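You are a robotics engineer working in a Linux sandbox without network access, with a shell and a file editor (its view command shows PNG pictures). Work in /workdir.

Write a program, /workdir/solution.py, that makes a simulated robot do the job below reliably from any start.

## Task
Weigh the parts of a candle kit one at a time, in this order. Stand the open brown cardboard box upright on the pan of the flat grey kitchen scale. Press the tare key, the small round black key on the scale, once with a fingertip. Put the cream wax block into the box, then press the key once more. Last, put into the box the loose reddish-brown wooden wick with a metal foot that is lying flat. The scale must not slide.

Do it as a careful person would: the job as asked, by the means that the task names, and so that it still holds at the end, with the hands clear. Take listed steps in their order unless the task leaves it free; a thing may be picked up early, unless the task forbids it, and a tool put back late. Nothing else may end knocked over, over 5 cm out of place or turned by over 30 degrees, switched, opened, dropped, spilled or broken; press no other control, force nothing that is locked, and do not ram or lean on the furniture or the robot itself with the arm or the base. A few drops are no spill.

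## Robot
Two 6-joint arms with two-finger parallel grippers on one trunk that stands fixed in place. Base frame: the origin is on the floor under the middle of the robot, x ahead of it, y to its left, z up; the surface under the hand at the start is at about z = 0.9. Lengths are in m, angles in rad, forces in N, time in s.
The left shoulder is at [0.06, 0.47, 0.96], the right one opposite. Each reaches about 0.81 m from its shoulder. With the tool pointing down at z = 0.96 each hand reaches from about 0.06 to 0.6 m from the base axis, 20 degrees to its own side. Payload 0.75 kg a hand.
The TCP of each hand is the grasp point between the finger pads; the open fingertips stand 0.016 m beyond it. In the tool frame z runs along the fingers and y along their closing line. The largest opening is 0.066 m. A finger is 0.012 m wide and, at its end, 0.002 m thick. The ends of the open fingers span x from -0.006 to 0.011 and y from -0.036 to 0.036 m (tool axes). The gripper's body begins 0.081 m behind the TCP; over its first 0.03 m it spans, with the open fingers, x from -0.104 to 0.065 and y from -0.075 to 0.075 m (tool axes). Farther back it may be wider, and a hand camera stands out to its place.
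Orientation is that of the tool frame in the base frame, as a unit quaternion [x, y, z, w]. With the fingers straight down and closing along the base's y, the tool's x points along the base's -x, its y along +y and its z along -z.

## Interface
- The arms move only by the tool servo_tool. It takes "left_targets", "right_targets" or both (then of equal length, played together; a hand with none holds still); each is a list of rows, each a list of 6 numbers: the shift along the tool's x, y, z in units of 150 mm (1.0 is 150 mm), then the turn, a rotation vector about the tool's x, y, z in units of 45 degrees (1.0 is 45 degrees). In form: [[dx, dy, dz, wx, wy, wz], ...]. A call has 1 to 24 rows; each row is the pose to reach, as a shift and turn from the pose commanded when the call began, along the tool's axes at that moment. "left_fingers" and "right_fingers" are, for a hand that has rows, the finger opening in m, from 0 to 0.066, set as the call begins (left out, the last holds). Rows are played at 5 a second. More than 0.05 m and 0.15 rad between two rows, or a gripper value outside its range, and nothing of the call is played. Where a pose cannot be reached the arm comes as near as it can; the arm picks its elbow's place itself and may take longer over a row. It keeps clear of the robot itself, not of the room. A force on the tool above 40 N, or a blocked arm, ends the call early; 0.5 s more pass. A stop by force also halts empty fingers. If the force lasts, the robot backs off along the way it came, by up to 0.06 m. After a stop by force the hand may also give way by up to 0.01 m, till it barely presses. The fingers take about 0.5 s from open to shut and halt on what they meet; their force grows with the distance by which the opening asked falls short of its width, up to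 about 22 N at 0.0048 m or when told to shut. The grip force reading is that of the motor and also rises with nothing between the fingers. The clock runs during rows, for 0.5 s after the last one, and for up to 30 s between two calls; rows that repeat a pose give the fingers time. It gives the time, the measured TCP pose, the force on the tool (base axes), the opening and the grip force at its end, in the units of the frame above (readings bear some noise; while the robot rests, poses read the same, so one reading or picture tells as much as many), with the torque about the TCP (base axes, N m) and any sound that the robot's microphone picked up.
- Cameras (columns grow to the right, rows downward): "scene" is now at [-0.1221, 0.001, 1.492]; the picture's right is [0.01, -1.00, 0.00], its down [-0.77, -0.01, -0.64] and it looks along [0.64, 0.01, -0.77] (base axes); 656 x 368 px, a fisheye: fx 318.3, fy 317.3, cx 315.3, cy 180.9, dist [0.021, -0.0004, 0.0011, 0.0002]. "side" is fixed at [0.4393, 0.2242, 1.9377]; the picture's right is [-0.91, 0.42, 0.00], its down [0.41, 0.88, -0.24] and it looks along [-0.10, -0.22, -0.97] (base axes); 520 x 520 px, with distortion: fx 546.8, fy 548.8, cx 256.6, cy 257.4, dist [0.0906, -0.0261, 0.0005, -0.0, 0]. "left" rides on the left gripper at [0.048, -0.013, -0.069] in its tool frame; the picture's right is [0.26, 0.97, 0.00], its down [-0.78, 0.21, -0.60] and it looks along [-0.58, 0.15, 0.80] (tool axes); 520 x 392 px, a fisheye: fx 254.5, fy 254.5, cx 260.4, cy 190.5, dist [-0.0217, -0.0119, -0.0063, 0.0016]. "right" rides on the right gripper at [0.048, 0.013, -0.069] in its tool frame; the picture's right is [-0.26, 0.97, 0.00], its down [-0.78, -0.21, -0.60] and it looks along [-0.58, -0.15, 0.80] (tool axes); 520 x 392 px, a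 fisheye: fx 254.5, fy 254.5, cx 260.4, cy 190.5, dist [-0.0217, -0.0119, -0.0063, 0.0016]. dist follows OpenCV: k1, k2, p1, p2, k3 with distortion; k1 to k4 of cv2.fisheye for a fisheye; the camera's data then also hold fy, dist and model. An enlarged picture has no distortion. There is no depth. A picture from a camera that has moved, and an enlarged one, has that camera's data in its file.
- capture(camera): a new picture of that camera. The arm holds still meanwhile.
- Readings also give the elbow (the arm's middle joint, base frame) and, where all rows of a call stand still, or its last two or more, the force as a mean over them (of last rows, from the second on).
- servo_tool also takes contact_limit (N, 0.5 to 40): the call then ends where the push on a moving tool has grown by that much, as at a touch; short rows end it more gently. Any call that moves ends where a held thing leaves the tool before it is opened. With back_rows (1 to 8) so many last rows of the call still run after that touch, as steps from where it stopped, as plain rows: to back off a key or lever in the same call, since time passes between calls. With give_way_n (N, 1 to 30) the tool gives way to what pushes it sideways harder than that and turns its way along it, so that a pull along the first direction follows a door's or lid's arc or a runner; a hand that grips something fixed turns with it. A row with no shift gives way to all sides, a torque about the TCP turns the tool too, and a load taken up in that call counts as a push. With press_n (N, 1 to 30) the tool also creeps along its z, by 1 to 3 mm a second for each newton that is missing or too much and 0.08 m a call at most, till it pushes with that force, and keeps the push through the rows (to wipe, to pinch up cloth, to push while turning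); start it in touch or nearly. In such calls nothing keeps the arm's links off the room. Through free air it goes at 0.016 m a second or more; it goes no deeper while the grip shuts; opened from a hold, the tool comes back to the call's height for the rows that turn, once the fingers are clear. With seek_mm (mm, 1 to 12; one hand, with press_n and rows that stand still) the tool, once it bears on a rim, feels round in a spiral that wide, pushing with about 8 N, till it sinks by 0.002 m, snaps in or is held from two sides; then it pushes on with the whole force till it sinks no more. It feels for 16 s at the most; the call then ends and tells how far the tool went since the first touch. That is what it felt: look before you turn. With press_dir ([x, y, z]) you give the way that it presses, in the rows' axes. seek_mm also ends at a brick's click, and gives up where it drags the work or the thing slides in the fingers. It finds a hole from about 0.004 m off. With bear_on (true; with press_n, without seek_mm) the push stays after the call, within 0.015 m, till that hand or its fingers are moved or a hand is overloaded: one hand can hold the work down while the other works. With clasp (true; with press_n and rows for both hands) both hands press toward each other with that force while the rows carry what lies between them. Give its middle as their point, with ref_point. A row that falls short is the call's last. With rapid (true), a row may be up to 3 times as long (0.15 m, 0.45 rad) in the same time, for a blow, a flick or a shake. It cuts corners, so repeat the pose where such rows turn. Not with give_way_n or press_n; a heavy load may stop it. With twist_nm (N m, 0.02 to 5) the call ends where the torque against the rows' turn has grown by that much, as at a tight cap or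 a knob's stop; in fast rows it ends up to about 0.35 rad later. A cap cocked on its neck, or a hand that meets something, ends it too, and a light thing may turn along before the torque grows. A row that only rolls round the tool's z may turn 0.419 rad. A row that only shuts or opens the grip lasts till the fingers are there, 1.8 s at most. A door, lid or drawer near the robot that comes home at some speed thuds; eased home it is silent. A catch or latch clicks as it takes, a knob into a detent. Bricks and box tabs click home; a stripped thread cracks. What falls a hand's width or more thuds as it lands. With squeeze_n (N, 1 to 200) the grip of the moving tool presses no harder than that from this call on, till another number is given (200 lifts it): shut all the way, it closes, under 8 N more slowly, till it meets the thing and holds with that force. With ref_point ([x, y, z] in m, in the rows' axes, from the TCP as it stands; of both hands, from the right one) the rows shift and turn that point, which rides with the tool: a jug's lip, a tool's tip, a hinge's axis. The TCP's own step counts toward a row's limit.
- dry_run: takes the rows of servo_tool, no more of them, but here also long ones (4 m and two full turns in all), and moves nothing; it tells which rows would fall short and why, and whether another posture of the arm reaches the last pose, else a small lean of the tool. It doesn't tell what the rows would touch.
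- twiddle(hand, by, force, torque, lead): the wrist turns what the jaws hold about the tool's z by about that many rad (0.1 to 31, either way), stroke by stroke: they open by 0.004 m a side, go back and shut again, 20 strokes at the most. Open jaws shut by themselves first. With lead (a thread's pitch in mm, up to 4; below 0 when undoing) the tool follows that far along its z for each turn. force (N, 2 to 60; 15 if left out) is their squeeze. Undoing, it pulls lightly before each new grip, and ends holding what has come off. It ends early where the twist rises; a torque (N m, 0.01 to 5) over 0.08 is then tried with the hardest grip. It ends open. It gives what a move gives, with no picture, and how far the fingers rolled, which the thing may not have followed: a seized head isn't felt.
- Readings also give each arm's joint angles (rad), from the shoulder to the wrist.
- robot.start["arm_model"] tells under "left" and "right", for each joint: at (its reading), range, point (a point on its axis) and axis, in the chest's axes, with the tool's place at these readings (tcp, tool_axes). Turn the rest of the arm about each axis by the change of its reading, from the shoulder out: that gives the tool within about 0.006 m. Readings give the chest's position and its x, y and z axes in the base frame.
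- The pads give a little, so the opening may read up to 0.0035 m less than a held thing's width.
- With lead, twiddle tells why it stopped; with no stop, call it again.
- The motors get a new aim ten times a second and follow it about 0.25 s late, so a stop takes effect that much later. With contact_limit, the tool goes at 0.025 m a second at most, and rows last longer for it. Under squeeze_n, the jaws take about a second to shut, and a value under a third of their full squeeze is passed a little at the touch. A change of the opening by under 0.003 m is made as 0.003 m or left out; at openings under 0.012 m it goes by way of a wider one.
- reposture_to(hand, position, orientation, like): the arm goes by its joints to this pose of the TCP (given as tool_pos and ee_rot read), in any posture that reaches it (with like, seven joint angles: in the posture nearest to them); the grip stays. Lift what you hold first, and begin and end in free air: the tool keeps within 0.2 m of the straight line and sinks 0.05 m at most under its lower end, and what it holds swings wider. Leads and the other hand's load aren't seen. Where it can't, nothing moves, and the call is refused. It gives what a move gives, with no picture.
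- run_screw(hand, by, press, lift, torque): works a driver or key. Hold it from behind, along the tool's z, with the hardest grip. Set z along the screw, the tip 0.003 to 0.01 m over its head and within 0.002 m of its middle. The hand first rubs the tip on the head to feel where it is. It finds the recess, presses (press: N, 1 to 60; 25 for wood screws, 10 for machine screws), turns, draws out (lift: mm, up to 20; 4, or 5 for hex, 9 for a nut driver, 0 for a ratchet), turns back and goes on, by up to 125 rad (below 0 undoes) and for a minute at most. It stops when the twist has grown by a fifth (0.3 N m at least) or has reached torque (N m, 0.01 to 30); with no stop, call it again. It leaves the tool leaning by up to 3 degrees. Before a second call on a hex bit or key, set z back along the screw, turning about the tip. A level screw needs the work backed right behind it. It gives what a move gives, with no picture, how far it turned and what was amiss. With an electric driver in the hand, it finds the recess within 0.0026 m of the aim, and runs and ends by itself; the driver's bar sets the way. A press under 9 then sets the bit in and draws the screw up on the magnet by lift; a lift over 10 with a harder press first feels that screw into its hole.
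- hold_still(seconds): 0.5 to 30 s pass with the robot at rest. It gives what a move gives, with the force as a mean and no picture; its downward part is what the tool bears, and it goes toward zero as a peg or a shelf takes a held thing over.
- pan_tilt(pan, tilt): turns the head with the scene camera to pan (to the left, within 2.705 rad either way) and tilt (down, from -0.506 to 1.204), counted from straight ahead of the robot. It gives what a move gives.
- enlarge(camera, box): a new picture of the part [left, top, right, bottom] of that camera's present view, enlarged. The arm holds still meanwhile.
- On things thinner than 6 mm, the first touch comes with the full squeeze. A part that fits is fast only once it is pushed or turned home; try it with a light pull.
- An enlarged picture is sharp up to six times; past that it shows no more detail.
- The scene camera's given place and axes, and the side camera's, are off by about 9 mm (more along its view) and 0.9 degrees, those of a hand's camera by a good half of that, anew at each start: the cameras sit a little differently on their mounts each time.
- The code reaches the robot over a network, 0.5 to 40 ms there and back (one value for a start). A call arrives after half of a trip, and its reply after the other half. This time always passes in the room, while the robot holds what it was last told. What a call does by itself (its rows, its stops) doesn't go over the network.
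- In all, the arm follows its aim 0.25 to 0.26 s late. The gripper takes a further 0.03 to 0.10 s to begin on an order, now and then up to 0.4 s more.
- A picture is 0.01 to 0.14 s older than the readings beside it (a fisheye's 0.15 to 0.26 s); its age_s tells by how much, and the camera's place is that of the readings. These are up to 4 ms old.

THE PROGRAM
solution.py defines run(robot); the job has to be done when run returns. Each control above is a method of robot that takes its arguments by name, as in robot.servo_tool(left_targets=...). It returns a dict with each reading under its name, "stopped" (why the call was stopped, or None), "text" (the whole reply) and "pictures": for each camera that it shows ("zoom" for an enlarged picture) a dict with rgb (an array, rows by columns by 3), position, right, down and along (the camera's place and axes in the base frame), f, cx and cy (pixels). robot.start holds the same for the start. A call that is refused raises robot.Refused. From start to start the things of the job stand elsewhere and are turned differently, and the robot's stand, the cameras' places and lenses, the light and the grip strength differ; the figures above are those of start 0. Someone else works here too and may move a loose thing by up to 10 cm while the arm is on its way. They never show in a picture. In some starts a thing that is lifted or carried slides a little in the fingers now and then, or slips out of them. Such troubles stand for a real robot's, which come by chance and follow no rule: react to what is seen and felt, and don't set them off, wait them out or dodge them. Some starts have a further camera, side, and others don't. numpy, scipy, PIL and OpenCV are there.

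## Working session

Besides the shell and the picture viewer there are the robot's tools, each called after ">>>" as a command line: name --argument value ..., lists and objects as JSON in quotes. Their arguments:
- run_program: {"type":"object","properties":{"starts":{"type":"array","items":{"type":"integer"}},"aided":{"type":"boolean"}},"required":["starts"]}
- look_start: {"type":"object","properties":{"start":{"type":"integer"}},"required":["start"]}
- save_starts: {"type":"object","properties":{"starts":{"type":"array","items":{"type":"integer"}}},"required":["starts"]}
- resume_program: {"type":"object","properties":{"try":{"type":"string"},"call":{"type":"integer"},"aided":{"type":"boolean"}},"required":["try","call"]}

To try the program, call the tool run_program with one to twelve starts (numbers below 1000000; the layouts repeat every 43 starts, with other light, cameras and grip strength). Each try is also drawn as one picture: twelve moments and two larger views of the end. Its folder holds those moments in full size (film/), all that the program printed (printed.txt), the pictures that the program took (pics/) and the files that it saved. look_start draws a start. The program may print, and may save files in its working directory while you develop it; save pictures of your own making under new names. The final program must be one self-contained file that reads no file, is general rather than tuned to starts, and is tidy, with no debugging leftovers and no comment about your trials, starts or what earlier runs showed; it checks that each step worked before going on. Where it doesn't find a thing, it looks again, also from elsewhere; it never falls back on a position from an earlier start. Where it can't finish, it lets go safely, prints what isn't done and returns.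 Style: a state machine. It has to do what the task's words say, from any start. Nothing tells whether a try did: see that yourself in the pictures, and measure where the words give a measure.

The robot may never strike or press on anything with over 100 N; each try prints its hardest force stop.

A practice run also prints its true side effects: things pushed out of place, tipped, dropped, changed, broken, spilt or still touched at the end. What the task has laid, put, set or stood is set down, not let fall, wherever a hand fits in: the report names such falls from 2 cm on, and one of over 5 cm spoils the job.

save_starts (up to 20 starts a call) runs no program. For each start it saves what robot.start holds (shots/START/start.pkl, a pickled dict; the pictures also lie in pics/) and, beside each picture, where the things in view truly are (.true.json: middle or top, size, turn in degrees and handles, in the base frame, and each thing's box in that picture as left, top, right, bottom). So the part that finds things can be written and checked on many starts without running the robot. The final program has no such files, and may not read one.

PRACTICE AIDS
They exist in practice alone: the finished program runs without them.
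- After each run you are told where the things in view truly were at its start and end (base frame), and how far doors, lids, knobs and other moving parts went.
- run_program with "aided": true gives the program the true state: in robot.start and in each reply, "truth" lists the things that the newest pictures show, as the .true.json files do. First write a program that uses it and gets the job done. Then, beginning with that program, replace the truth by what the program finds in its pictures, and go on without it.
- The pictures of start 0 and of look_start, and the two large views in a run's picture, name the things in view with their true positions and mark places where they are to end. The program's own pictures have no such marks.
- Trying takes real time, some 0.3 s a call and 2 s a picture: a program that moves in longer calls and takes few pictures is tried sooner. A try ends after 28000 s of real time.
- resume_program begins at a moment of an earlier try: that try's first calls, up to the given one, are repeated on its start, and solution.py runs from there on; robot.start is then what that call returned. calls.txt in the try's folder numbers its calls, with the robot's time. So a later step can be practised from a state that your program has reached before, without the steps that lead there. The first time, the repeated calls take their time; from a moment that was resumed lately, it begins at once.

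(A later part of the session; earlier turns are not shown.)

```bash
cd /workdir && cat dev/p5_arm.py dev/p6_eyes.py dev/debug.py dev/x_slip.py
```

```text
# ---------------------------------------------------------------- moving

class Setback(Exception):
    """A step did not go as planned."""


class Arm:
    """Plays joint paths on one arm. Its joints lag their aims by their sag, and by friction against the way they turn."""
    SAG, SAG_PER_LEVER = np.array([0, -8, 2, 0, 1.5, 0]) / 1000, np.array([0, 40, 0, 50, 29, 0]) / 1000
    FRICTION, FRICTION_PER_LEVER = np.array([2.2, 6.5, 6, 1.8, 2.7, 2.9]) / 1000, np.array([0, 24, 0, 0, 0, 0]) / 1000
    ROW_UNITS, MOST_BIAS = np.repeat([0.15, math.pi / 4], 3), np.repeat([0.01, 0.02], 3)

    def __init__(self, robot, side):
        self.robot, self.side, self.chain = robot, side, Kinematics(robot.start, side)
        self.read(robot.start)
        self.command, self.bias, self.clicked = self.pose, np.zeros(6), False
        self.shunned = []       # tool poses at which the present step has met a setback
        self.camera = inv(self.pose) @ View(robot.start["pictures"][side], side).nominal
        self.body = body_points(np.sign(self.camera[1, 3]))

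    def read(self, reply):
        self.pose = make_pose(Rotation.from_quat(reply[f"{self.side}_ee_rot"]).as_matrix(), reply[f"{self.side}_tool_pos"])
        self.angles = self.chain.inverse(self.pose)
        self.opening, self.squeeze = reply[f"{self.side}_grip_width"], reply[f"{self.side}_gripper_force"]
        self.stopped = reply.get("stopped")
        self.reply = reply  # DEBUG

    @property
    def aim(self):
        """The joint angles that the present command stands for."""
        return self.chain.inverse(nudged(self.command, self.bias))

    def lag(self, angles, ways):
        heights = (self.chain.forward(angles[..., None, :] + 1e-3 * np.eye(7, 6)) @ [0, 0, -0.1, 1])[..., 2]
        levers = (heights[..., 6:] - heights[..., :6]) / 1e-3
        return self.SAG + self.SAG_PER_LEVER * levers - ways * (self.FRICTION + self.FRICTION_PER_LEVER * np.abs(levers))

    def play(self, aims, **options):
        """One row for each aim."""
        for first in range(0, len(aims), 24):
            poses = nudged(self.chain.forward(aims[first:first + 24]), -self.bias)
            rows = [(six_of(row) / self.ROW_UNITS).tolist() for row in inv(self.command) @ poses]
            reply = self.robot.servo_tool(**{f"{self.side}_targets": rows}, **options)
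            self.read(reply)
            self.command = self.pose if self.stopped else poses[-1]
            self.clicked |= "click" in (reply.get("heard") or "")
            if self.stopped:
                raise Setback(f"the {self.side} arm was stopped ({self.stopped})")

    def grip(self, opening):
        self.play(np.tile(self.aim, (4, 1)), **{f"{self.side}_fingers": float(opening)})

    def let_go(self, opening):
        """Opens the fingers that far, and farther while something is jammed between them."""
        self.grip(opening)
        while self.squeeze > 2.5 and opening < OPEN:
            opening = min(OPEN, max(opening, self.opening) + 0.004)
            self.grip(opening)

    def push(self, path):
        """Steps the aim along a path of joint angles until a click is heard, and one step more."""
        for step in np.diff(path, axis=0):
            home = self.clicked
            with suppress(Setback):
                self.play(np.tile(self.aim + step, (2, 1)))
            if home:
                break

    def timed(self, aims, pace):
        """Aims along a line of aims, eased in and out, at most pace apart at the tool."""
        dense = np.concatenate([aims[:1]] + [np.linspace(a, b, 13)[1:] for a, b in zip(aims, aims[1:])])
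        poses = self.chain.forward(dense)
        steps = inv(poses[:-1]) @ poses[1:]
        turns = Rotation.from_matrix(steps[:, :3, :3]).magnitude()
        way = np.r_[0, np.cumsum(np.maximum(norm(steps[:, :3, 3], axis=1), 0.3 * turns) + 1e-9)]
        count = math.ceil(way[-1] / pace)
        speeds = np.minimum(np.minimum(np.arange(count + 3), np.arange(count + 3)[::-1]) + 0.5, 2.5) ** 1.5
        speeds = speeds if count > 2 else np.ones(count)
        marks = way[-1] * np.cumsum(speeds) / speeds.sum()
        return np.stack([np.interp(marks, way, column) for column in dense.T], 1)

    def lead(self, path, pace, relax):
        """Plays the aims that lead the readings along a path of joint angles, and learns from what they miss it by."""
        steps = np.diff(path, axis=0)
        ways = np.sign(steps) * (np.abs(steps) > 1e-4)
        legs = np.stack([path[:-1] - self.lag(path[:-1], ways), path[1:] - self.lag(path[1:], ways)], 1)[np.any(ways, 1)]
        if len(legs):
            aims = self.timed(np.vstack([self.aim, legs.reshape(-1, 6)]), pace)
            self.play(np.vstack([aims, aims[-1], aims[-1], path[-1] - self.lag(path[-1], 0) if relax else aims[-1]]))
            miss = difference(self.pose, self.chain.forward(path[-1]))
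            self.bias = np.clip(self.bias + 0.6 * miss, -self.MOST_BIAS, self.MOST_BIAS)

    def follow(self, path, pace, relax=True):
        """Goes along a path. Friction alone can trip the force stop of a stretched arm, which goes on while it gains."""
        stalls = 0
        while True:
            path = np.vstack([self.angles, path])
            try:
                return self.lead(path, pace, relax)
            except Setback:
                off, lengths = norm(path - self.angles, axis=1), norm(np.diff(path, axis=0), axis=1)
                leg = np.argmin(off[:-1] + off[1:] - lengths)
                stalls += lengths[:leg + 1].sum() - off[leg + 1] < 0.008
                if "force" not in self.stopped or self.angles[2] > 1.0 or stalls > 3:
                    raise
                path = path[leg + 1:]


# ---------------------------------------------------------------- looking

class Eyes:
    """Takes pictures and keeps the map in step with them."""
    LEVEL, ASKEW = sigmas([5, 5, 0.3], [0.3, 0.3, 4]), sigmas([11, 11, 8], [7, 7, 6])
    SHOVES = sigmas([3, 3, 0], [0, 0, 2]), sigmas([10, 10, 0], [0, 0, 5])
    SLIDES = sigmas([3, 1, 3], [3, 5, 3]), sigmas([8, 1, 8], [4, 15, 6])
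    STRAY = sigmas(5, 1.5)

    def __init__(self, robot, world):
        self.robot, self.map = robot, world
        robot.pan_tilt(pan=-0.08, tilt=0.72)
        self.overview = self.capture("scene")
        self.guides = set()     # the resting things that a hand has made out in its latest look

    def capture(self, camera):
        return View(self.robot.capture(camera=camera)["pictures"][camera], camera)

    def enlarge(self, whole, points, margin=12):
        """An enlarged picture of the part of a camera's view that shows the points."""
        pixels = self.map.pixels(whole, points)
        low, high = pixels.min(0), pixels.max(0)
        half = np.maximum((high - low) / 2 + margin, 45)
        middle = np.clip((low + high) / 2, 20, whole.size - 20)
        box = np.r_[np.maximum(middle - half, 0), np.minimum(middle + half, whole.size)].astype(int).tolist()
        return View(self.robot.enlarge(camera=whole.camera, box=box)["pictures"]["zoom"], whole.camera)

    def close_up(self, name):
        return self.enlarge(self.overview, apply(self.map.pose(name), self.map.shapes[name].points))

    def bench_view(self, middle=(0.53, -0.1), size=(0.5, 1.0)):
        return self.enlarge(self.overview, corners([*size, 0], [*middle, TABLE]), 0)

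    def find(self, name, view, askew=False, more_views=()):
        """Enters a thing on the map where it best fits pictures (if it was known: near there). Returns whether it fits."""
        found = guesses(self.map, view, name)
        if name in self.map.things():
            found = [guess for guess in found if norm((guess.thing.pose - self.map.pose(name))[:3, 3]) < 0.16]
        best, quality = None, 0.6 if view.camera == "scene" or name == "scale" else 0.45
        for guess in found[:8]:
            trial = self.map.copy()
            trial.place(name, guess.thing, self.ASKEW if askew or guess.askew else self.LEVEL)
            points = apply(guess.thing.pose, guess.thing.shape.points)
            close = self.enlarge(self.overview, points) if view.camera == "scene" else view
            share = np.mean([trial.observe(each, name) for each in (close, *more_views)])
            trace("    guess", round(guess.misfit, 3), guess.oddness, SHAPES[name].index(guess.thing.shape), round(share, 2))  # DEBUG
            if share - 0.06 * guess.oddness > quality:
                best, quality = trial, share - 0.06 * guess.oddness
            if quality > 0.85:
                break
        trace("find", name, view.camera, round(quality, 2), best is not None, len(found))  # DEBUG
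        if best:
            self.map.adopt(best)
        return best is not None

    def watch(self, name):
        """Whether the head sees a resting thing, at its place or near it."""
        return bool(self.map.observe(self.close_up(name), name)) or self.find(name, self.bench_view())

    def register(self, view, needed=None):
        """Learns where a hand is from the resting things that it sees, with more leeway if a needed one doesn't fit.

        A wrong first fit would spoil all others, so each thing has its turn at being the first."""
        names, best, fits = list(self.map.things()), self.map, {}
        for leeway in (0 * self.STRAY, self.STRAY):
            for first in names:
                trial = self.map.copy()
                trial.age()
                trial.loosen((view.camera, "wander"), leeway)
                shares = {first: trial.observe(view, first)}
                if shares[first]:
                    shares.update({name: trial.observe(view, name) for name in names if name != first})
                if sum(shares.values()) > sum(fits.values()) + 0.05:
                    best, fits = trial, shares
            if needed is None or fits.get(needed):
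                break
        self.map.adopt(best)
        self.guides = {name for name in fits if fits[name]}

    def refit(self, name, views, leeways):
        """Fits a thing to pictures, with more and more leeway for its pose. Returns whether it fits."""
        for leeway in leeways:
            trial = self.map.copy()
            trial.loosen(name, leeway)
            if sum(trial.observe(view, name) for view in views):
                self.map.adopt(trial)
                return True
        return False

    def track(self, arm, name):
        """Looks at a resting thing from the head and from the hand. Returns how far from its old place it is."""
        before = self.map.pose(name)
        seen, view = self.watch(name), self.capture(arm.side)
        self.map.observe(view, "fingers")
        self.register(view, name if seen else None)
        if name not in self.guides:
            if seen:
                found = self.find(name, view, more_views=[self.close_up(name)])
            else:
                found = self.refit(name, [view], self.SHOVES) or self.find(name, view)
            if found:
                self.guides.add(name)
            elif not seen:
                self.map.forget(name)
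                raise Setback(f"the {name} is not where it was")
        change = difference(self.map.pose(name), before)
        return max(norm(change[:3]), 0.03 * norm(change[3:]))

    def track_held(self, arm, name):
        """Measures how a thing sits in the hand. Returns whether it is seen there."""
        from_head, from_hand = self.close_up(name), self.capture(arm.side)
        self.register(from_hand)
        return self.refit(name, [from_hand, from_head], self.SLIDES)

    def in_box(self, view, name):
        """Whether a picture shows a fair patch of a thing's colour within the box's rim."""
        rim = apply(self.map.pose("box"), frame_points([BOX_SIDE - 0.012] * 2 + [0], [0, 0, BOX_HEIGHT], 0.02))
        hull = cv2.convexHull(self.map.pixels(view, rim).astype(np.int32))
        within = cv2.fillConvexPoly(np.zeros(view.colour.shape[:2], np.uint8), hull, 1)
        patch = cv2.morphologyEx(within & looks_like(name, view.colour), cv2.MORPH_OPEN, np.ones((3, 3)))
        area = patch.sum() * (norm(self.map.in_camera(view, "box")[:3, 3]) / view.focal[0]) ** 2
        trace("  in_box", name, view.camera, round(area * 1e6))  # DEBUG
        return area > {"wax": 400e-6, "wick": 150e-6}[name]

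    def display_zero(self, camera):
        """Whether the scale shows 0, or None where this camera can't read it."""
        whole = self.overview if camera == "scene" else self.capture(camera)
        view = self.enlarge(whole, apply(self.map.pose("scale"), corners([*DISPLAY_SIZE, 0], DISPLAY_MIDDLE)))
        self.map.observe(view, "scale")
        trace("  display", camera, reads_zero(view, self.map.in_camera(view, "scale")))  # DEBUG
        return reads_zero(view, self.map.in_camera(view, "scale"))


# development only
import time as _time, pickle as _pickle
np.set_printoptions(precision=1, suppress=True, linewidth=220)
FIT, _LOG, _S = [], [], dict(n=0, truth={}, line="")
def trace(*a):
    if _S["line"]: _LOG.append(_S["line"]); _S["line"] = ""
    _LOG.append(" ".join(str(x) for x in a)); open("trace.txt", "w").write("\n".join(_LOG) + "\n")
def describe(p):
    t = lambda T: round(math.degrees(math.acos(-T[2, 2])))
    o = f"{p.arm.side} cost {p.cost:.1f}"
    for k in ("take", "put", "press"):
        if hasattr(p, k): o += f" {k} tilt {t(getattr(p, k).pose)}"
    if hasattr(p, "pull"): o += " DRAG"
    if hasattr(p, "look"): o += f" look tilt {t(p.look)}"
    if hasattr(p, "fall"): o += f" fall {p.fall * 1000:.0f}"
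    if getattr(p, "onward", None): o += " RELAY"
    return o + " " + " ".join(f"{x:.3f}".rstrip("0") for x in p.parameters)
class spy:
    def __init__(s, robot):
        s.r, s.start, s.Refused = robot, dict(robot.start), robot.Refused
        if "left" not in (s.start.get("pictures") or {}) or "right" not in s.start["pictures"]:
            s.start.update(robot.hold_still(seconds=0.5))
            s.start["pictures"] = {h: robot.capture(camera=h)["pictures"][h] for h in ("left", "right")}
    def __getattr__(s, k):
        def f(**a):
            r = getattr(s.r, k)(**a); _S["n"] += 1
            if r.get("pictures"):
                _S["truth"] = {t["name"]: t for t in r.get("truth") or []}
                for n, t in _S["truth"].items():
                    if "centre" in t and "tare" not in n and sum(u["name"] == n for u in r["truth"]) == 1 and n not in ("mixing cup", "stirring stick"):
                        old = _S.setdefault("pos", {}).setdefault(n, t["centre"])
                        if 0.0007 < norm(np.subtract(old, t["centre"])) and n not in _S.get("held", ()):
                            trace("  MOVED", _S["n"], n, np.subtract(t["centre"], old) * 1000, "tilt", t.get("tilt"))
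                            _S["pos"][n] = t["centre"]
            extra = [l for l in r["text"].split("\n") if not l.startswith(("left", "right", "time", "chest", "head", "stops so", "stopped in"))] if k == "servo_tool" else []
            if extra or r["stopped"]: trace("  !!", _S["n"], (r["stopped"] or "")[:110], extra)
            if k == "servo_tool":
                _S.setdefault("moves", []).append((a, {q: v for q, v in r.items() if q not in ("pictures", "truth", "text")}))
                _pickle.dump(({q: v for q, v in s.start.items() if q != "pictures"}, _S["moves"]), open("moves.pkl", "wb"))
            return r
        return f
_observe, _NAMES = Map.observe, dict(box="open gift box", scale="kitchen scale", wax="wax block", wick="spare wooden wick")
def _traced(self, view, name):
    if _S.get("quiet"): return _observe(self, view, name)
    before = {k: (v.copy() if k != "shapes" else {n: SHAPES[n].index(x) for n, x in v.items()}) for k, v in self.__dict__.items() if k != "arms"}
    FIT[:] = []; share = _observe(self, view, name)
    _REC.append(dict(n=_S["n"], view=view.number, camera=view.camera, name=name, map=before, share=share, fit=list(FIT), truth=_S["truth"],
                     arms={s: (a.angles, a.opening, a.camera) for s, a in self.arms.items()}))
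    if FIT or share:
        if _S.get("view") is not view:
            if _S["line"]: trace("");  _LOG.pop()
            _S["view"] = view; _S["line"] = f"    #{_S['n']} {view.camera}:"
        o = f" {name} {share:.2f}"
        if name != "fingers" and (not share or FIT[1] > 12): o += f" {FIT}".replace(" ", "")
        t = _S["truth"].get(_NAMES.get(name))
        if t and share:
            T = self.pose(name); c = apply(T, [0, 0, dict(box=.045, scale=.009).get(name, 0)])
            o += " e" + str(np.round((c - t["centre"]) * 1000).astype(int).tolist()).replace(" ", "")
            if self.holders[name]: o += f" tilt {math.degrees(math.acos(min(1, T[2, 2]))):.0f}/{t['tilt']}"
        _S["line"] += o + " |"
    return share
Map.observe = _traced
_register = Eyes.register
def _traced_register(self, view, needed=None):
    m = self.map
    before = {k: (v.copy() if k != "shapes" else {n: SHAPES[n].index(x) for n, x in v.items()}) for k, v in m.__dict__.items() if k != "arms"}
    p = m.camera(view)
    _S["quiet"] = True
    try: _register(self, view, needed)
    finally: _S["quiet"] = False
    _REC.append(dict(n=_S["n"], view=view.number, camera=view.camera, name="register", map=before, share=0, fit=[], truth=_S["truth"],
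                     arms={s: (a.angles, a.opening, a.camera) for s, a in m.arms.items()}))
    trace(f"    #{_S['n']} {view.camera}:", " ".join(f"{n} 1.00 |" for n in sorted(self.guides)), "shift", round(norm((m.camera(view) - p) @ [0, 0, 0.12, 1]) * 1000))
Eyes.register = _traced_register
_REC, _VIEWS, _view_init = [], [], View.__init__
def _recorded(self, picture, camera):
    _view_init(self, picture, camera); self.number = len(_VIEWS)
    _VIEWS.append(dict(picture, n=_S["n"], rgb=cv2.imencode(".png", np.asarray(picture["rgb"]))[1]))
View.__init__ = _recorded
_run = run
def run(robot):
    try: _run(robot)
    finally:
        trace("END"); _pickle.dump((_REC, _VIEWS), open("rec.pkl", "wb"))


# dev only: lets each thing go once on its way, to practise the recovery
_carry, _slipped, _SLIPS, _SHARES = Job.carry, Counter(), dict(box=1, wax=1, wick=1), (0.1, 0.75)
def _slip(self):
    name = self.name
    if _slipped[name] >= _SLIPS[name] or self.pickup.onward:
        return _carry(self)
    _slipped[name] += 1; self.visits.clear()
    self.check_held()
    self.begin(self.planner().plan_put(name, self.pickup.onward))
    planner = self.planner()
    load = apply(self.map.anchored(name), self.map.shapes[name].points)
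    route = np.vstack([self.arm.angles, planner.route(planner.raised(self.plan.put.at(1) @ shift(z=-0.012), 0.0), load)])
    dense = np.concatenate([np.linspace(a, b, 20) for a, b in zip(route, route[1:])])
    way = np.cumsum(np.r_[0, norm(np.diff(self.map.tool(self.arm.side, dense)[:, :3, 3], axis=0), axis=1)])
    share = np.random.default_rng(int(abs(self.arm.angles[0]) * 1e6)).uniform(*_SHARES)
    k = np.argmax(way > share * way[-1])
    self.arm.follow(dense[list(range(5, k, 5)) + [k]], self.FAST)
    trace("  SLIP", name, round(share, 2), self.map.pose(name)[:3, 3] * 1000)
    self.arm.grip(min(OPEN, self.arm.opening + 0.012))
    self.arm.follow([dense[min(k + 1, len(dense) - 1)]], self.FAST)
    self.arm.grip(0.0)
    raise Setback("emulated slip")
Job.carry = _slip
```

```bash
cd /workdir && cat tmp/ss.py; grep -n -E "==|SETBACK|SLIP|plan |MOVED|width|held" runs/027_start133/trace.txt | cut -c1-220 | head -120; cat runs/027_start133/printed.txt
```

```text
# slips summary
import sys,re
for run in sys.argv[1:]:
    L=open(run+'/trace.txt').read().split('\n'); out=[]; on=False; want=False
    for i,l in enumerate(L):
        if l.startswith('  SLIP'): out.append(f'\n   L{i+1} SLIP {l.split()[1]}'); on=want=True
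        if not on: continue
        if l.startswith('  MOVED') and (want or not any(x in l for x in('wax','wick'))):
            m=re.match(r'  MOVED \d+ (.*?) (\[.*\]) tilt (\d+)',l); v=[float(x) for x in m[2][1:-1].split()]
            if max(map(abs,v))>2.5: out.append(f'{m[1].split()[-1 if "box" in l else 0]}{[int(x) for x in v] if not want or "box" in l else ""}t{m[3]}'.replace(' ',''))
        if l.startswith('== SEARCH'): want=False; out.append('S')
        if l.startswith('find') and 'True' in l: out.append('f'+l.split()[2][0]+l.split()[3])
        if l.startswith('  plan') and 'take' in l: out.append('P'+l.split()[1][0]+l.split()[3]+'R'*('RELAY' in l)+'N'*('NUDGE' in l))
        if l.startswith('  width'): out.append('w'+l.split()[1])
        if l.startswith('SETBACK') and 'emulated' not in l and not (want and 'not in the hand' in l): out.append(f'[L{i+1} {l[8:45].strip()}]')
        if l.startswith('  !!') and 'heard' not in l: out.append('stop' if 'passed its limit' in l else f'[L{i+1}{l[4:70]}]')
        if l.startswith(('== FINISH','== GIVE')): out.append(l[3:])
    print(run[5:],' '.join(out)[:900])
1:== SURVEY box
14:== NEXT_STEP box
16:== APPROACH box
17:  plan left cost 0.3 take tilt 23 put tilt 23 6.938 -0.002 0.026 -0.407 0. 0. 0.001 -0. -0. 0. 2.671 0.001 -0.001 -0.182
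21:== GRASP box
31:  width 0.0019 25.0
33:== CARRY box
34:  MOVED 23 open gift box [ 1.  0. 54.] tilt 0
38:  held True 0.0019
39:  MOVED 25 open gift box [-1.  0.  0.] tilt 0
42:  plan left cost 0.0 put tilt 24 -0. -0. 0. 2.678 0.001 -0.001 -0.188
43:  MOVED 27 open gift box [  98. -199.   16.] tilt 1
47:  held True 0.0019
48:  MOVED 29 open gift box [-1.  0.  0.] tilt 1
51:== SET_DOWN box
55:  MOVED 32 open gift box [  9.   0. -19.] tilt 0
59:  held True 0.0019
60:  MOVED 34 open gift box [ 0.  0. -1.] tilt 0
68:  MOVED 39 open gift box [  6.  -1. -31.] tilt 0
70:== CHECK_PLACE box
71:  MOVED 42 open gift box [ 0.  0. -1.] tilt 0
75:== NEXT_STEP box
77:== NEXT_STEP wax
79:== APPROACH wax
80:  plan right cost 9.1 take tilt 23 put tilt 34 fall 16 0.282 -0.004 0.01 -0.396 0.02 0.076 -0.424 0.012 -0.011 0.007 -0.164 -0.206 -0.087 -0.394
84:== GRASP wax
94:  width 0.0499 24.2
96:== CARRY wax
97:  MOVED 58 wax block [ -9. -22.  47.] tilt 0
98:  MOVED 59 wax block [-1.  0.  0.] tilt 1
102:  held True 0.0498
106:  plan right cost 4.3 put tilt 37 fall 16 0.013 -0.005 0.005 -0.102 -0.257 -0.052 -0.398
107:  SLIP wax 0.7 [ 468.2  -50.  1116.8]
109:SETBACK emulated slip 
110:== RECOVER wax
111:== CARRY wax
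112:  MOVED 65 open gift box [ 6. 16.  0.] tilt 0
113:  MOVED 65 wax block [-151.  102.  -47.] tilt 180
114:  MOVED 65 spare wooden wick [-1. -3.  0.] tilt 93
116:  held False 0.0
117:SETBACK the wax is not in the hand 
118:== RECOVER wax
119:== NEXT_STEP wax
120:== SEARCH wax
124:== NEXT_STEP wax
126:== APPROACH wax
127:  plan right cost 6.5 take tilt 4 put tilt 35 fall 17 0.756 -0.01 0.013 0.061 0.022 0.003 -0.337 0.006 -0.009 0. -3.203 0.548 0.051 0.363
131:== GRASP wax
142:  width 0.0493 24.8
144:== CARRY wax
145:  MOVED 84 wax block [ -8. -16.  46.] tilt 180
149:  held True 0.0493
156:SETBACK the box is not seen on the pan, so the wax is put aside 
157:== RECOVER wax
158:== CARRY wax
162:  held True 0.0493
164:  plan right cost 0.8 put tilt 3 0.374 -0.55 0. -0.209 0. 0. -0.
165:  MOVED 92 wax block [ -73. -433.   17.] tilt 179
169:  held True 0.0493
172:== SET_DOWN wax
176:  MOVED 97 wax block [  2.   0. -24.] tilt 180
180:  held True 0.0493
188:  MOVED 104 wax block [ -1.   0. -39.] tilt 180
190:== CHECK_PLACE wax
194:== NEXT_STEP wax
196:== NEXT_STEP box
198:== APPROACH box
199:  plan left cost 0.4 take tilt 26 put tilt 26 6.56 -0.002 0.026 -0.456 0. 0. -0.107 -0. -0. 0. 2.26 0.001 -0.001 -0.119
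203:== GRASP box
213:  width 0.0019 25.3
215:== CARRY box
219:  held True 0.0019
222:  plan left cost 0.0 put tilt 26 -0. -0. 0. 2.828 0.001 -0.001 -0.152
226:  held True 0.0019
229:== SET_DOWN box
236:  held True 0.0019
245:== CHECK_PLACE box
249:== NEXT_STEP box
251:== NEXT_STEP wax
253:== APPROACH wax
254:  plan right cost 4.9 take tilt 10 put tilt 40 fall 16 0.81 0.011 0.013 -0.175 0.008 0.011 0.184 0.007 -0.005 0. -0.093 -0.527 -0.021 -0.335
258:== GRASP wax
268:  width 0.0493 24.8
270:== CARRY wax
271:  MOVED 158 open gift box [ -6. -15.   0.] tilt 0
272:  MOVED 158 wax block [-1.  0. 48.] tilt 180
276:  held True 0.0493
280:  plan right cost 3.8 put tilt 41 fall 16 0.008 -0.006 0. -0.073 -0.51 -0.016 -0.359
281:  SLIP wax 0.69 [ 471.3 -156.3 1101.8]
283:SETBACK emulated slip 
284:== RECOVER wax
285:== CARRY wax
287:  held False 0.0
288:SETBACK the wax is not in the hand 
289:== RECOVER wax
290:== NEXT_STEP wax
291:== SEARCH wax
295:== NEXT_STEP wax
297:== APPROACH wax
298:  plan right cost 7.3 take tilt 2 put tilt 37 fall 18 0.549 -0.011 0.014 0.014 0.03 0.009 -0.401 0.007 -0.008 0. 3.079 0.623 0.03 0.354
302:== GRASP wax
312:  width 0.0494 25.1
314:== CARRY wax
315:  MOVED 183 wax block [114. 409.   0.] tilt 180
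316:  MOVED 183 spare wooden wick [-343.  163.  -67.] tilt 93
317:  MOVED 184 wax block [-1.  0.  0.] tilt 179
321:  held True 0.0494
324:  plan right cost 7.6 put tilt 37 fall 20 0.014 -0.005 0. -3.262 0.622 -0.035 0.437
325:  MOVED 187 wax block [  3. 120. 102.] tilt 144
329:  held True 0.0494
332:== SET_DOWN wax
336:  MOVED 191 wax block [ 13.  26. -42.] tilt 144
340:  held True 0.0494
348:  MOVED 197 wax block [  6.  34. -67.] tilt 144
350:== CHECK_PLACE wax
351:  MOVED 200 wax block [  0.   5. -19.] tilt 180
358:== NEXT_STEP []
359:== FINISH []
Done: stand the box on the pan
Setback in CARRY: emulated slip
Setback in CARRY: the wax is not in the hand
Setback in CARRY: the box is not seen on the pan, so the wax is put aside
Done: stand the box on the pan
Setback in CARRY: emulated slip
Setback in CARRY: the wax is not in the hand
Done: put the wax into the box
```

```bash
cd /workdir && ls runs/027_start133 runs/027_start133/film; sed -n 165,192p runs/027_start133/trace.txt | cut -c1-200; sed -n 278,360p runs/027_start133/trace.txt | cut -c1-200
```

```text
runs/027_start133:
calls.txt
film
film.png
moves.pkl
pics
printed.txt
rec.pkl
solution.py
trace.txt

runs/027_start133/film:
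00_0s.png
01_26s.png
02_42s.png
03_66s.png
04_116s.png
05_144s.png
06_189s.png
07_222s.png
08_269s.png
09_335s.png
10_400s.png
11_462s.png
  MOVED 92 wax block [ -73. -433.   17.] tilt 179
    #93 right:  shift 0
    #93 right: wax 0.87 e[8,0,0] tilt 1/179 |
    #93 scene: wax 0.80 e[5,0,0] tilt 1/179 |
  held True 0.0493
    #94 scene: box 1.00 e[1,2,0] |
  goal True
== SET_DOWN wax
  refined right cost 0.8 put tilt 3 0.375 -0.55 0. -0.215 0. -0. 0.
  glide 13 miss [-0.3 -0.2  2. ] [2.5, -0.1, -0.8]
  glide 14 miss [ 0.5 -0.2  0.9] [1.3, 0.5, -2.9]
  MOVED 97 wax block [  2.   0. -24.] tilt 180
    #98 right:  shift 0
    #98 right: wax 0.87 e[5,0,-1] tilt 1/180 |
    #98 scene: wax 0.80 e[5,0,0] tilt 0/180 |
  held True 0.0493
    #99 scene: box 1.00 e[1,2,0] |
  goal True
  refined right cost 0.8 put tilt 3 0.375 -0.55 0. -0.219 0. -0. -0.
  glide 14 miss [-0.5  0.1 -0.1] [-0.4, -1.1, -1.6]
  glide 11 miss [-0.7  1.1  0.2] [-5.4, 1.2, -4.1]
  glide 9 miss [0.8 0.5 0.3] [0.1, -0.2, -2.2]
  glide 5 miss [-0.9  0.2  0.2] [0.3, 0.6, -1.0]
  MOVED 104 wax block [ -1.   0. -39.] tilt 180
  glide 50 miss [-0.2 -0.2 -0.7] [2.3, 0.7, -0.1]
== CHECK_PLACE wax
    #107 scene: wax 1.00 |
    #108 right: fingers 1.00 |
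  goal True
  box on pan [9.5 5.4] 0.4645272496131454
  plan right cost 3.8 put tilt 41 fall 16 0.008 -0.006 0. -0.073 -0.51 -0.016 -0.359
  SLIP wax 0.69 [ 471.3 -156.3 1101.8]
  !! 162  ['heard: thud']
SETBACK emulated slip 
== RECOVER wax
== CARRY wax
    #166 right: box 1.00 | scale 1.00 | shift 4
  held False 0.0
SETBACK the wax is not in the hand 
== RECOVER wax
== NEXT_STEP wax
== SEARCH wax
    #169 scene: wax 0.99 |
    guess 0.009 0 0 0.99
find wax scene 0.99 True 7
== NEXT_STEP wax
  box on pan [9.5 5.5] 0.5352475193224453
== APPROACH wax
  plan right cost 7.3 take tilt 2 put tilt 37 fall 18 0.549 -0.011 0.014 0.014 0.03 0.009 -0.401 0.007 -0.008 0. 3.079 0.623 0.03 0.354
    #172 scene: wax 1.00 |
    #173 right: fingers 0.91 |
    #173 right: box 1.00 | wax 1.00 | shift 2
== GRASP wax
  refined right cost 7.0 take tilt 2 put tilt 37 fall 18 0.536 -0.011 0.014 0.022 0.03 0.01 -0.438 0.008 -0.007 0. 3.071 0.624 0.01 0.362
    #175 scene: wax 0.79 |
    #176 right: fingers 0.94 |
    #176 right: box 1.00 | wax 1.00 | shift 1
  refined right cost 6.9 take tilt 2 put tilt 37 fall 18 0.517 -0.011 0.014 0.032 0.024 0.026 -0.387 0.009 -0.007 0. 3.049 0.613 0.003 0.378
  glide 3 miss [ 0.1 -1.  -1.1] [-10.4, -7.6, -6.1]
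  glide 24 miss [-0.2  0.6  2.9] [-18.6, -14.5, -7.6]
  glide 21 miss [ 0.9  0.8 -0.2] [-0.7, -1.5, 0.2]
  glide 10 miss [-0.7 -0.3 -1.2] [12.9, 10.2, 3.4]
  width 0.0494 25.1
  glide 57 miss [-1.5  0.6 -6. ] [-11.6, -8.1, -8.8]
== CARRY wax
  MOVED 183 wax block [114. 409.   0.] tilt 180
  MOVED 183 spare wooden wick [-343.  163.  -67.] tilt 93
  MOVED 184 wax block [-1.  0.  0.] tilt 179
    #184 right: box 1.00 | shift 0
    #184 right: wax 0.74 e[4,3,0] tilt 1/179 |
    #184 scene: wax 0.66 e[4,3,0] tilt 1/179 |
  held True 0.0494
  goal True
  box on pan [9.4 5.5] 0.5125292795963681
  plan right cost 7.6 put tilt 37 fall 20 0.014 -0.005 0. -3.262 0.622 -0.035 0.437
  MOVED 187 wax block [  3. 120. 102.] tilt 144
    #188 right: box 1.00 | shift 3
    #188 right: wax 0.78 e[1,4,2] tilt 36/144 |
    #188 scene: wax 0.79 e[0,4,2] tilt 36/144 |
  held True 0.0494
  goal True
  box on pan [9.4 5.4] 0.5530256763829726
== SET_DOWN wax
  refined right cost 7.8 put tilt 38 fall 20 0.013 -0.004 0. -3.242 0.632 -0.022 0.432
  glide 19 miss [-0.7 -0.5  3.7] [-18.8, -14.9, -12.1]
  glide 31 miss [ 0.7  0.5 -6.8] [-12.9, -11.0, -10.0]
  MOVED 191 wax block [ 13.  26. -42.] tilt 144
    #192 right: box 1.00 | shift 2
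    #192 right: wax 0.83 e[2,2,1] tilt 36/144 |
    #192 scene: wax 0.68 e[2,2,1] tilt 36/144 |
  held True 0.0494
  goal True
  box on pan [9.3 5.4] 0.6047041991434354
  refined right cost 7.5 put tilt 38 fall 20 0.014 -0.004 0.001 -3.247 0.628 -0.032 0.44
  glide 22 miss [ 0.5  0.7 -4.9] [23.0, 20.2, 5.4]
  glide 21 miss [ 0.6 -0.6  4.7] [15.7, 15.8, 3.9]
  glide 24 miss [-1.  -0.8  5.5] [-19.4, -17.7, -7.5]
  glide 17 miss [ 1.  -0.4  1.9] [-6.6, -6.2, -3.4]
  MOVED 197 wax block [  6.  34. -67.] tilt 144
  glide 110 miss [-0.9  0.9 -0.1] [-11.7, -8.6, -7.7]
== CHECK_PLACE wax
  MOVED 200 wax block [  0.   5. -19.] tilt 180
    #201 scene: box 0.86 e[3,2,0] | wax 0.36 e[4,2,-1] |
    #201 right: box 1.00 | wax 1.00 | shift 2
  in_box wax scene 885
  in_box wax right 4033
    #202 scene: scale 1.00 e[2,3,0] |
  display scene False
== NEXT_STEP []
== FINISH []
    #205 scene: box 1.00 e[3,2,0] |
```

View /workdir/runs/027_start133/film.png

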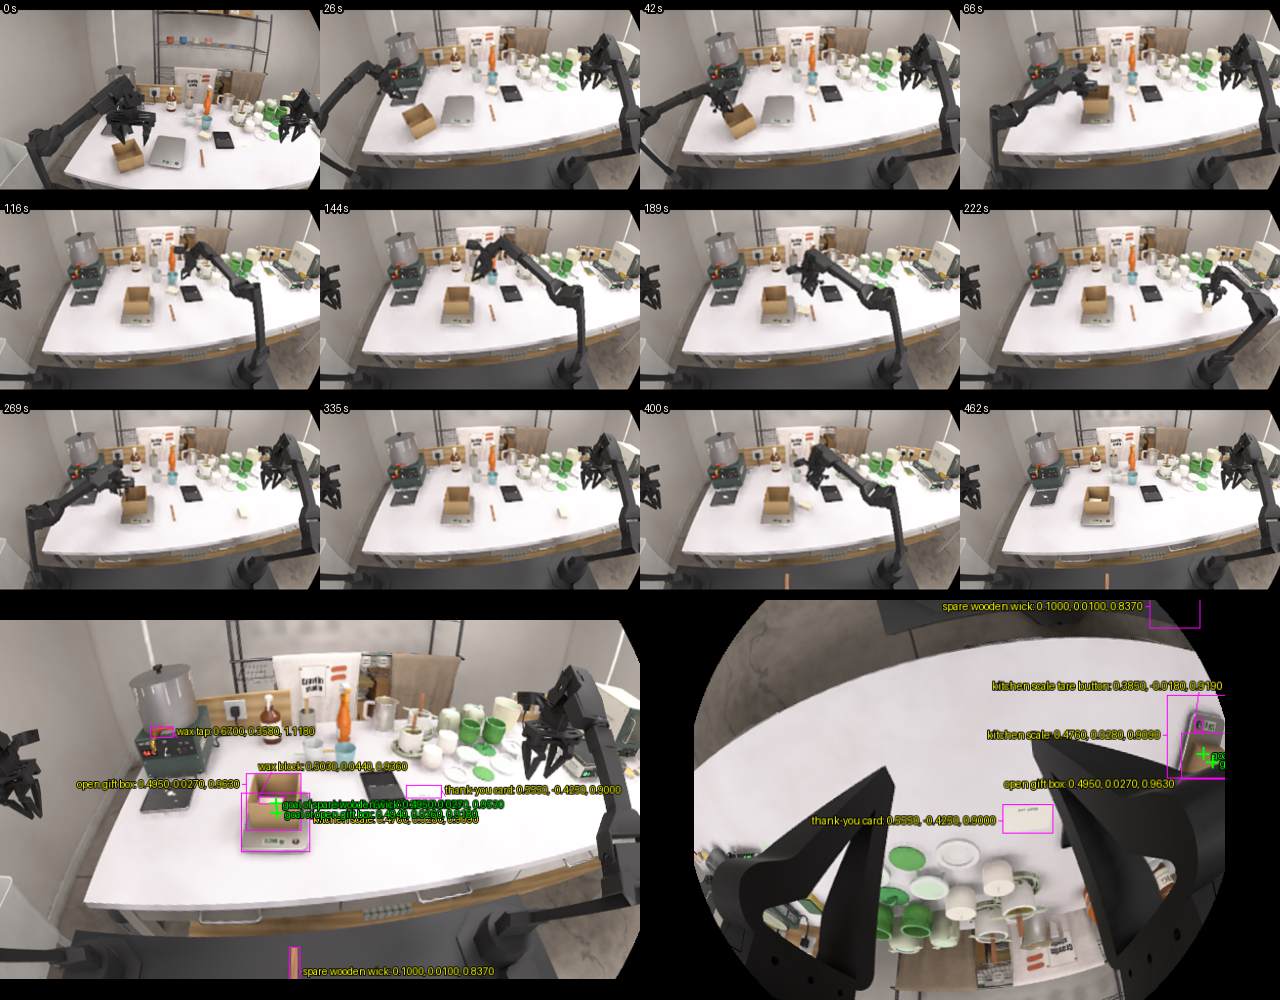

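```bash
cd /workdir && grep -n "SETBACK\|SLIP" runs/027_start137/trace.txt; L=$(grep -n "left the tool" runs/027_start137/trace.txt | head -1 | cut -d: -f1); sed -n "$((L-32)),$((L+40))p" runs/027_start137/trace.txt | cut -c1-220
```

```text
167:  SLIP wax 0.6 [ 520.4 -224.9 1062.3]
169:SETBACK emulated slip 
176:SETBACK the wax is not in the hand 
271:  SLIP wax 0.68 [ 490.3   35.7 1060.1]
272:SETBACK emulated slip 
279:SETBACK the wax is not in the hand 
340:SETBACK the left arm was stopped (stopped in row 11 (left hand): the held thing left the tool; the commanded pose is now the measured one) 
350:SETBACK the wax is not in the hand 
  plan left cost 16.3 take tilt 1 put tilt 52 fall 24 1.207 -0.023 0.011 -0.001 0.012 0.012 -0.37 0.006 -0.013 0. 3.097 0.909 0.142 -0.377
    #172 scene: wax 0.00[[(68,141,141)],23,0.18] |
find wax scene 0.6 False 0
    #174 left: fingers 0.99 |
    #174 left: box 1.00 | scale 1.00 | wax 1.00 | shift 1
== GRASP wax
  refined left cost 18.1 take tilt 0 put tilt 52 fall 24 1.161 -0.021 0.011 -0.001 0.006 0.056 -0.435 0.009 -0.016 0. 2.931 0.901 0.085 -0.392
    #176 scene: wax 0.00[[(49,137,143)],24,0.79] |
    #178 scene: wax 0.00[[(83,137,140)],5,0.49] |
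    guess 0.034 0 0 0.0
    #179 scene: wax 0.00[[(41,133,133)],7,0.54] |
    guess 0.065 1 1 0.0
    #180 scene: wax 0.00[[(52,106,124)],14,1.02] |
    guess 0.067 1.5 0 0.0
    #181 scene: wax 0.00[[(56,133,133)],8,0.2] |
    guess 0.071 2 2 0.0
    #182 scene: wax 0.00[[(54,89,102)],3,0.6] |
    guess 0.081 1.5 2 0.0
    #183 scene: wax 0.00[[(60,101,116)],3,0.26] |
    guess 0.083 1.5 1 0.0
    #184 scene: wax 0.00[[(59,109,117)],6,0.39] |
    guess 0.084 1.5 0 0.0
find wax scene 0.6 False 7
    #185 left: fingers 0.99 |
    #185 left: box 1.00 | scale 1.00 | wax 1.00 | shift 2
  refined left cost 17.2 take tilt 1 put tilt 51 fall 24 1.152 -0.02 0.011 -0.016 0.006 0.079 -0.413 0.009 -0.016 0. 2.918 0.905 0.065 -0.396
  glide 3 miss [ 1.  -0.6 -2.7] [14.7, -16.6, 8.0]
  glide 22 miss [ 0.2 -0.6 -0.4] [13.9, -16.7, 5.6]
  glide 19 miss [ 0.   0.3 -2. ] [15.7, -18.2, 5.4]
  glide 9 miss [ 0.3 -0.1  4.4] [8.4, -7.6, 4.0]
  glide 4 miss [ 0.1  0.1 -3.1] [0.1, -0.1, -1.7]
  width 0.0499 31.9
  !! 192 stopped in row 11 (left hand): the held thing left the tool; the commanded pose is now the measured one []
SETBACK the left arm was stopped (stopped in row 11 (left hand): the held thing left the tool; the commanded pose is now the measured one) 
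== RECOVER wax
  glide 3 miss [ 0.6 -0.  -3. ] [6.1, -6.8, 1.1]
== CARRY wax
    #195 left: wick 1.00 | shift 0
    #195 left: wax 0.00[[(28,101,131)],3,0.14] |
    #195 scene: wax 0.00[[(121,136,151)],81,0.15] |
    #195 left: wax 0.00[[(69,69,88)],42,0.13] |
    #195 scene: wax 0.86[[(124,132,145)],32,0.11] |
  held True 0.0
SETBACK the wax is not in the hand 
== RECOVER wax
== NEXT_STEP wax
== SEARCH wax
    #199 scene: wax 0.98 |
    guess 0.011 0 0 0.98
find wax scene 0.98 True 3
== NEXT_STEP wax
  box on pan [9.2 3.8] 0.8830821838626268
== APPROACH wax
  direct left cost 16.1 take tilt 2 put tilt 52 fall 24 0.085 0.024 0.012 -0.023 0.016 0.039 0.209 0.006 -0.016 0. -0.152 -0.883 -0.14 -0.363 onward 14.7
  plan left cost 16.1 take tilt 2 put tilt 52 fall 24 0.085 0.024 0.012 -0.023 0.016 0.039 0.209 0.006 -0.016 0. -0.152 -0.883 -0.14 -0.363
    #203 scene: wax 0.97 |
    #204 left: fingers 0.62 |
    #204 left: wax 1.00 | wick 1.00 | shift 4
== GRASP wax
  refined left cost 16.5 take tilt 1 put tilt 52 fall 24 0.04 0.024 0.012 -0.019 -0.006 0.046 0.225 0.007 -0.016 0. -0.189 -0.892 -0.1 -0.363
    #206 scene: wax 0.87 |
    #207 left: fingers 0.89 |
    #207 left: wax 1.00 | shift 2
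  refined left cost 16.7 take tilt 2 put tilt 53 fall 24 0.065 0.024 0.011 -0.001 -0.029 0.05 0.212 0.009 -0.017 0. -0.208 -0.916 -0.077 -0.406
  glide 4 miss [-0.7 -1.2  0.6] [-1.3, 2.7, -3.5]
  glide 24 miss [-0.  -1.1  0.8] [-4.4, 6.1, -3.3]
  glide 19 miss [0.1 0.7 1.7] [-10.8, 13.3, -6.2]
  glide 12 miss [-0.4 -0.7  0.3] [-9.8, 13.5, -6.2]
  width 0.0492 32.2
  glide 51 miss [-0.3 -0.4 -4. ] [0.2, 0.2, -3.1]
== CARRY wax
  MOVED 214 wax block [-13.   0.  36.] tilt 180
    #215 left:  shift 0
```

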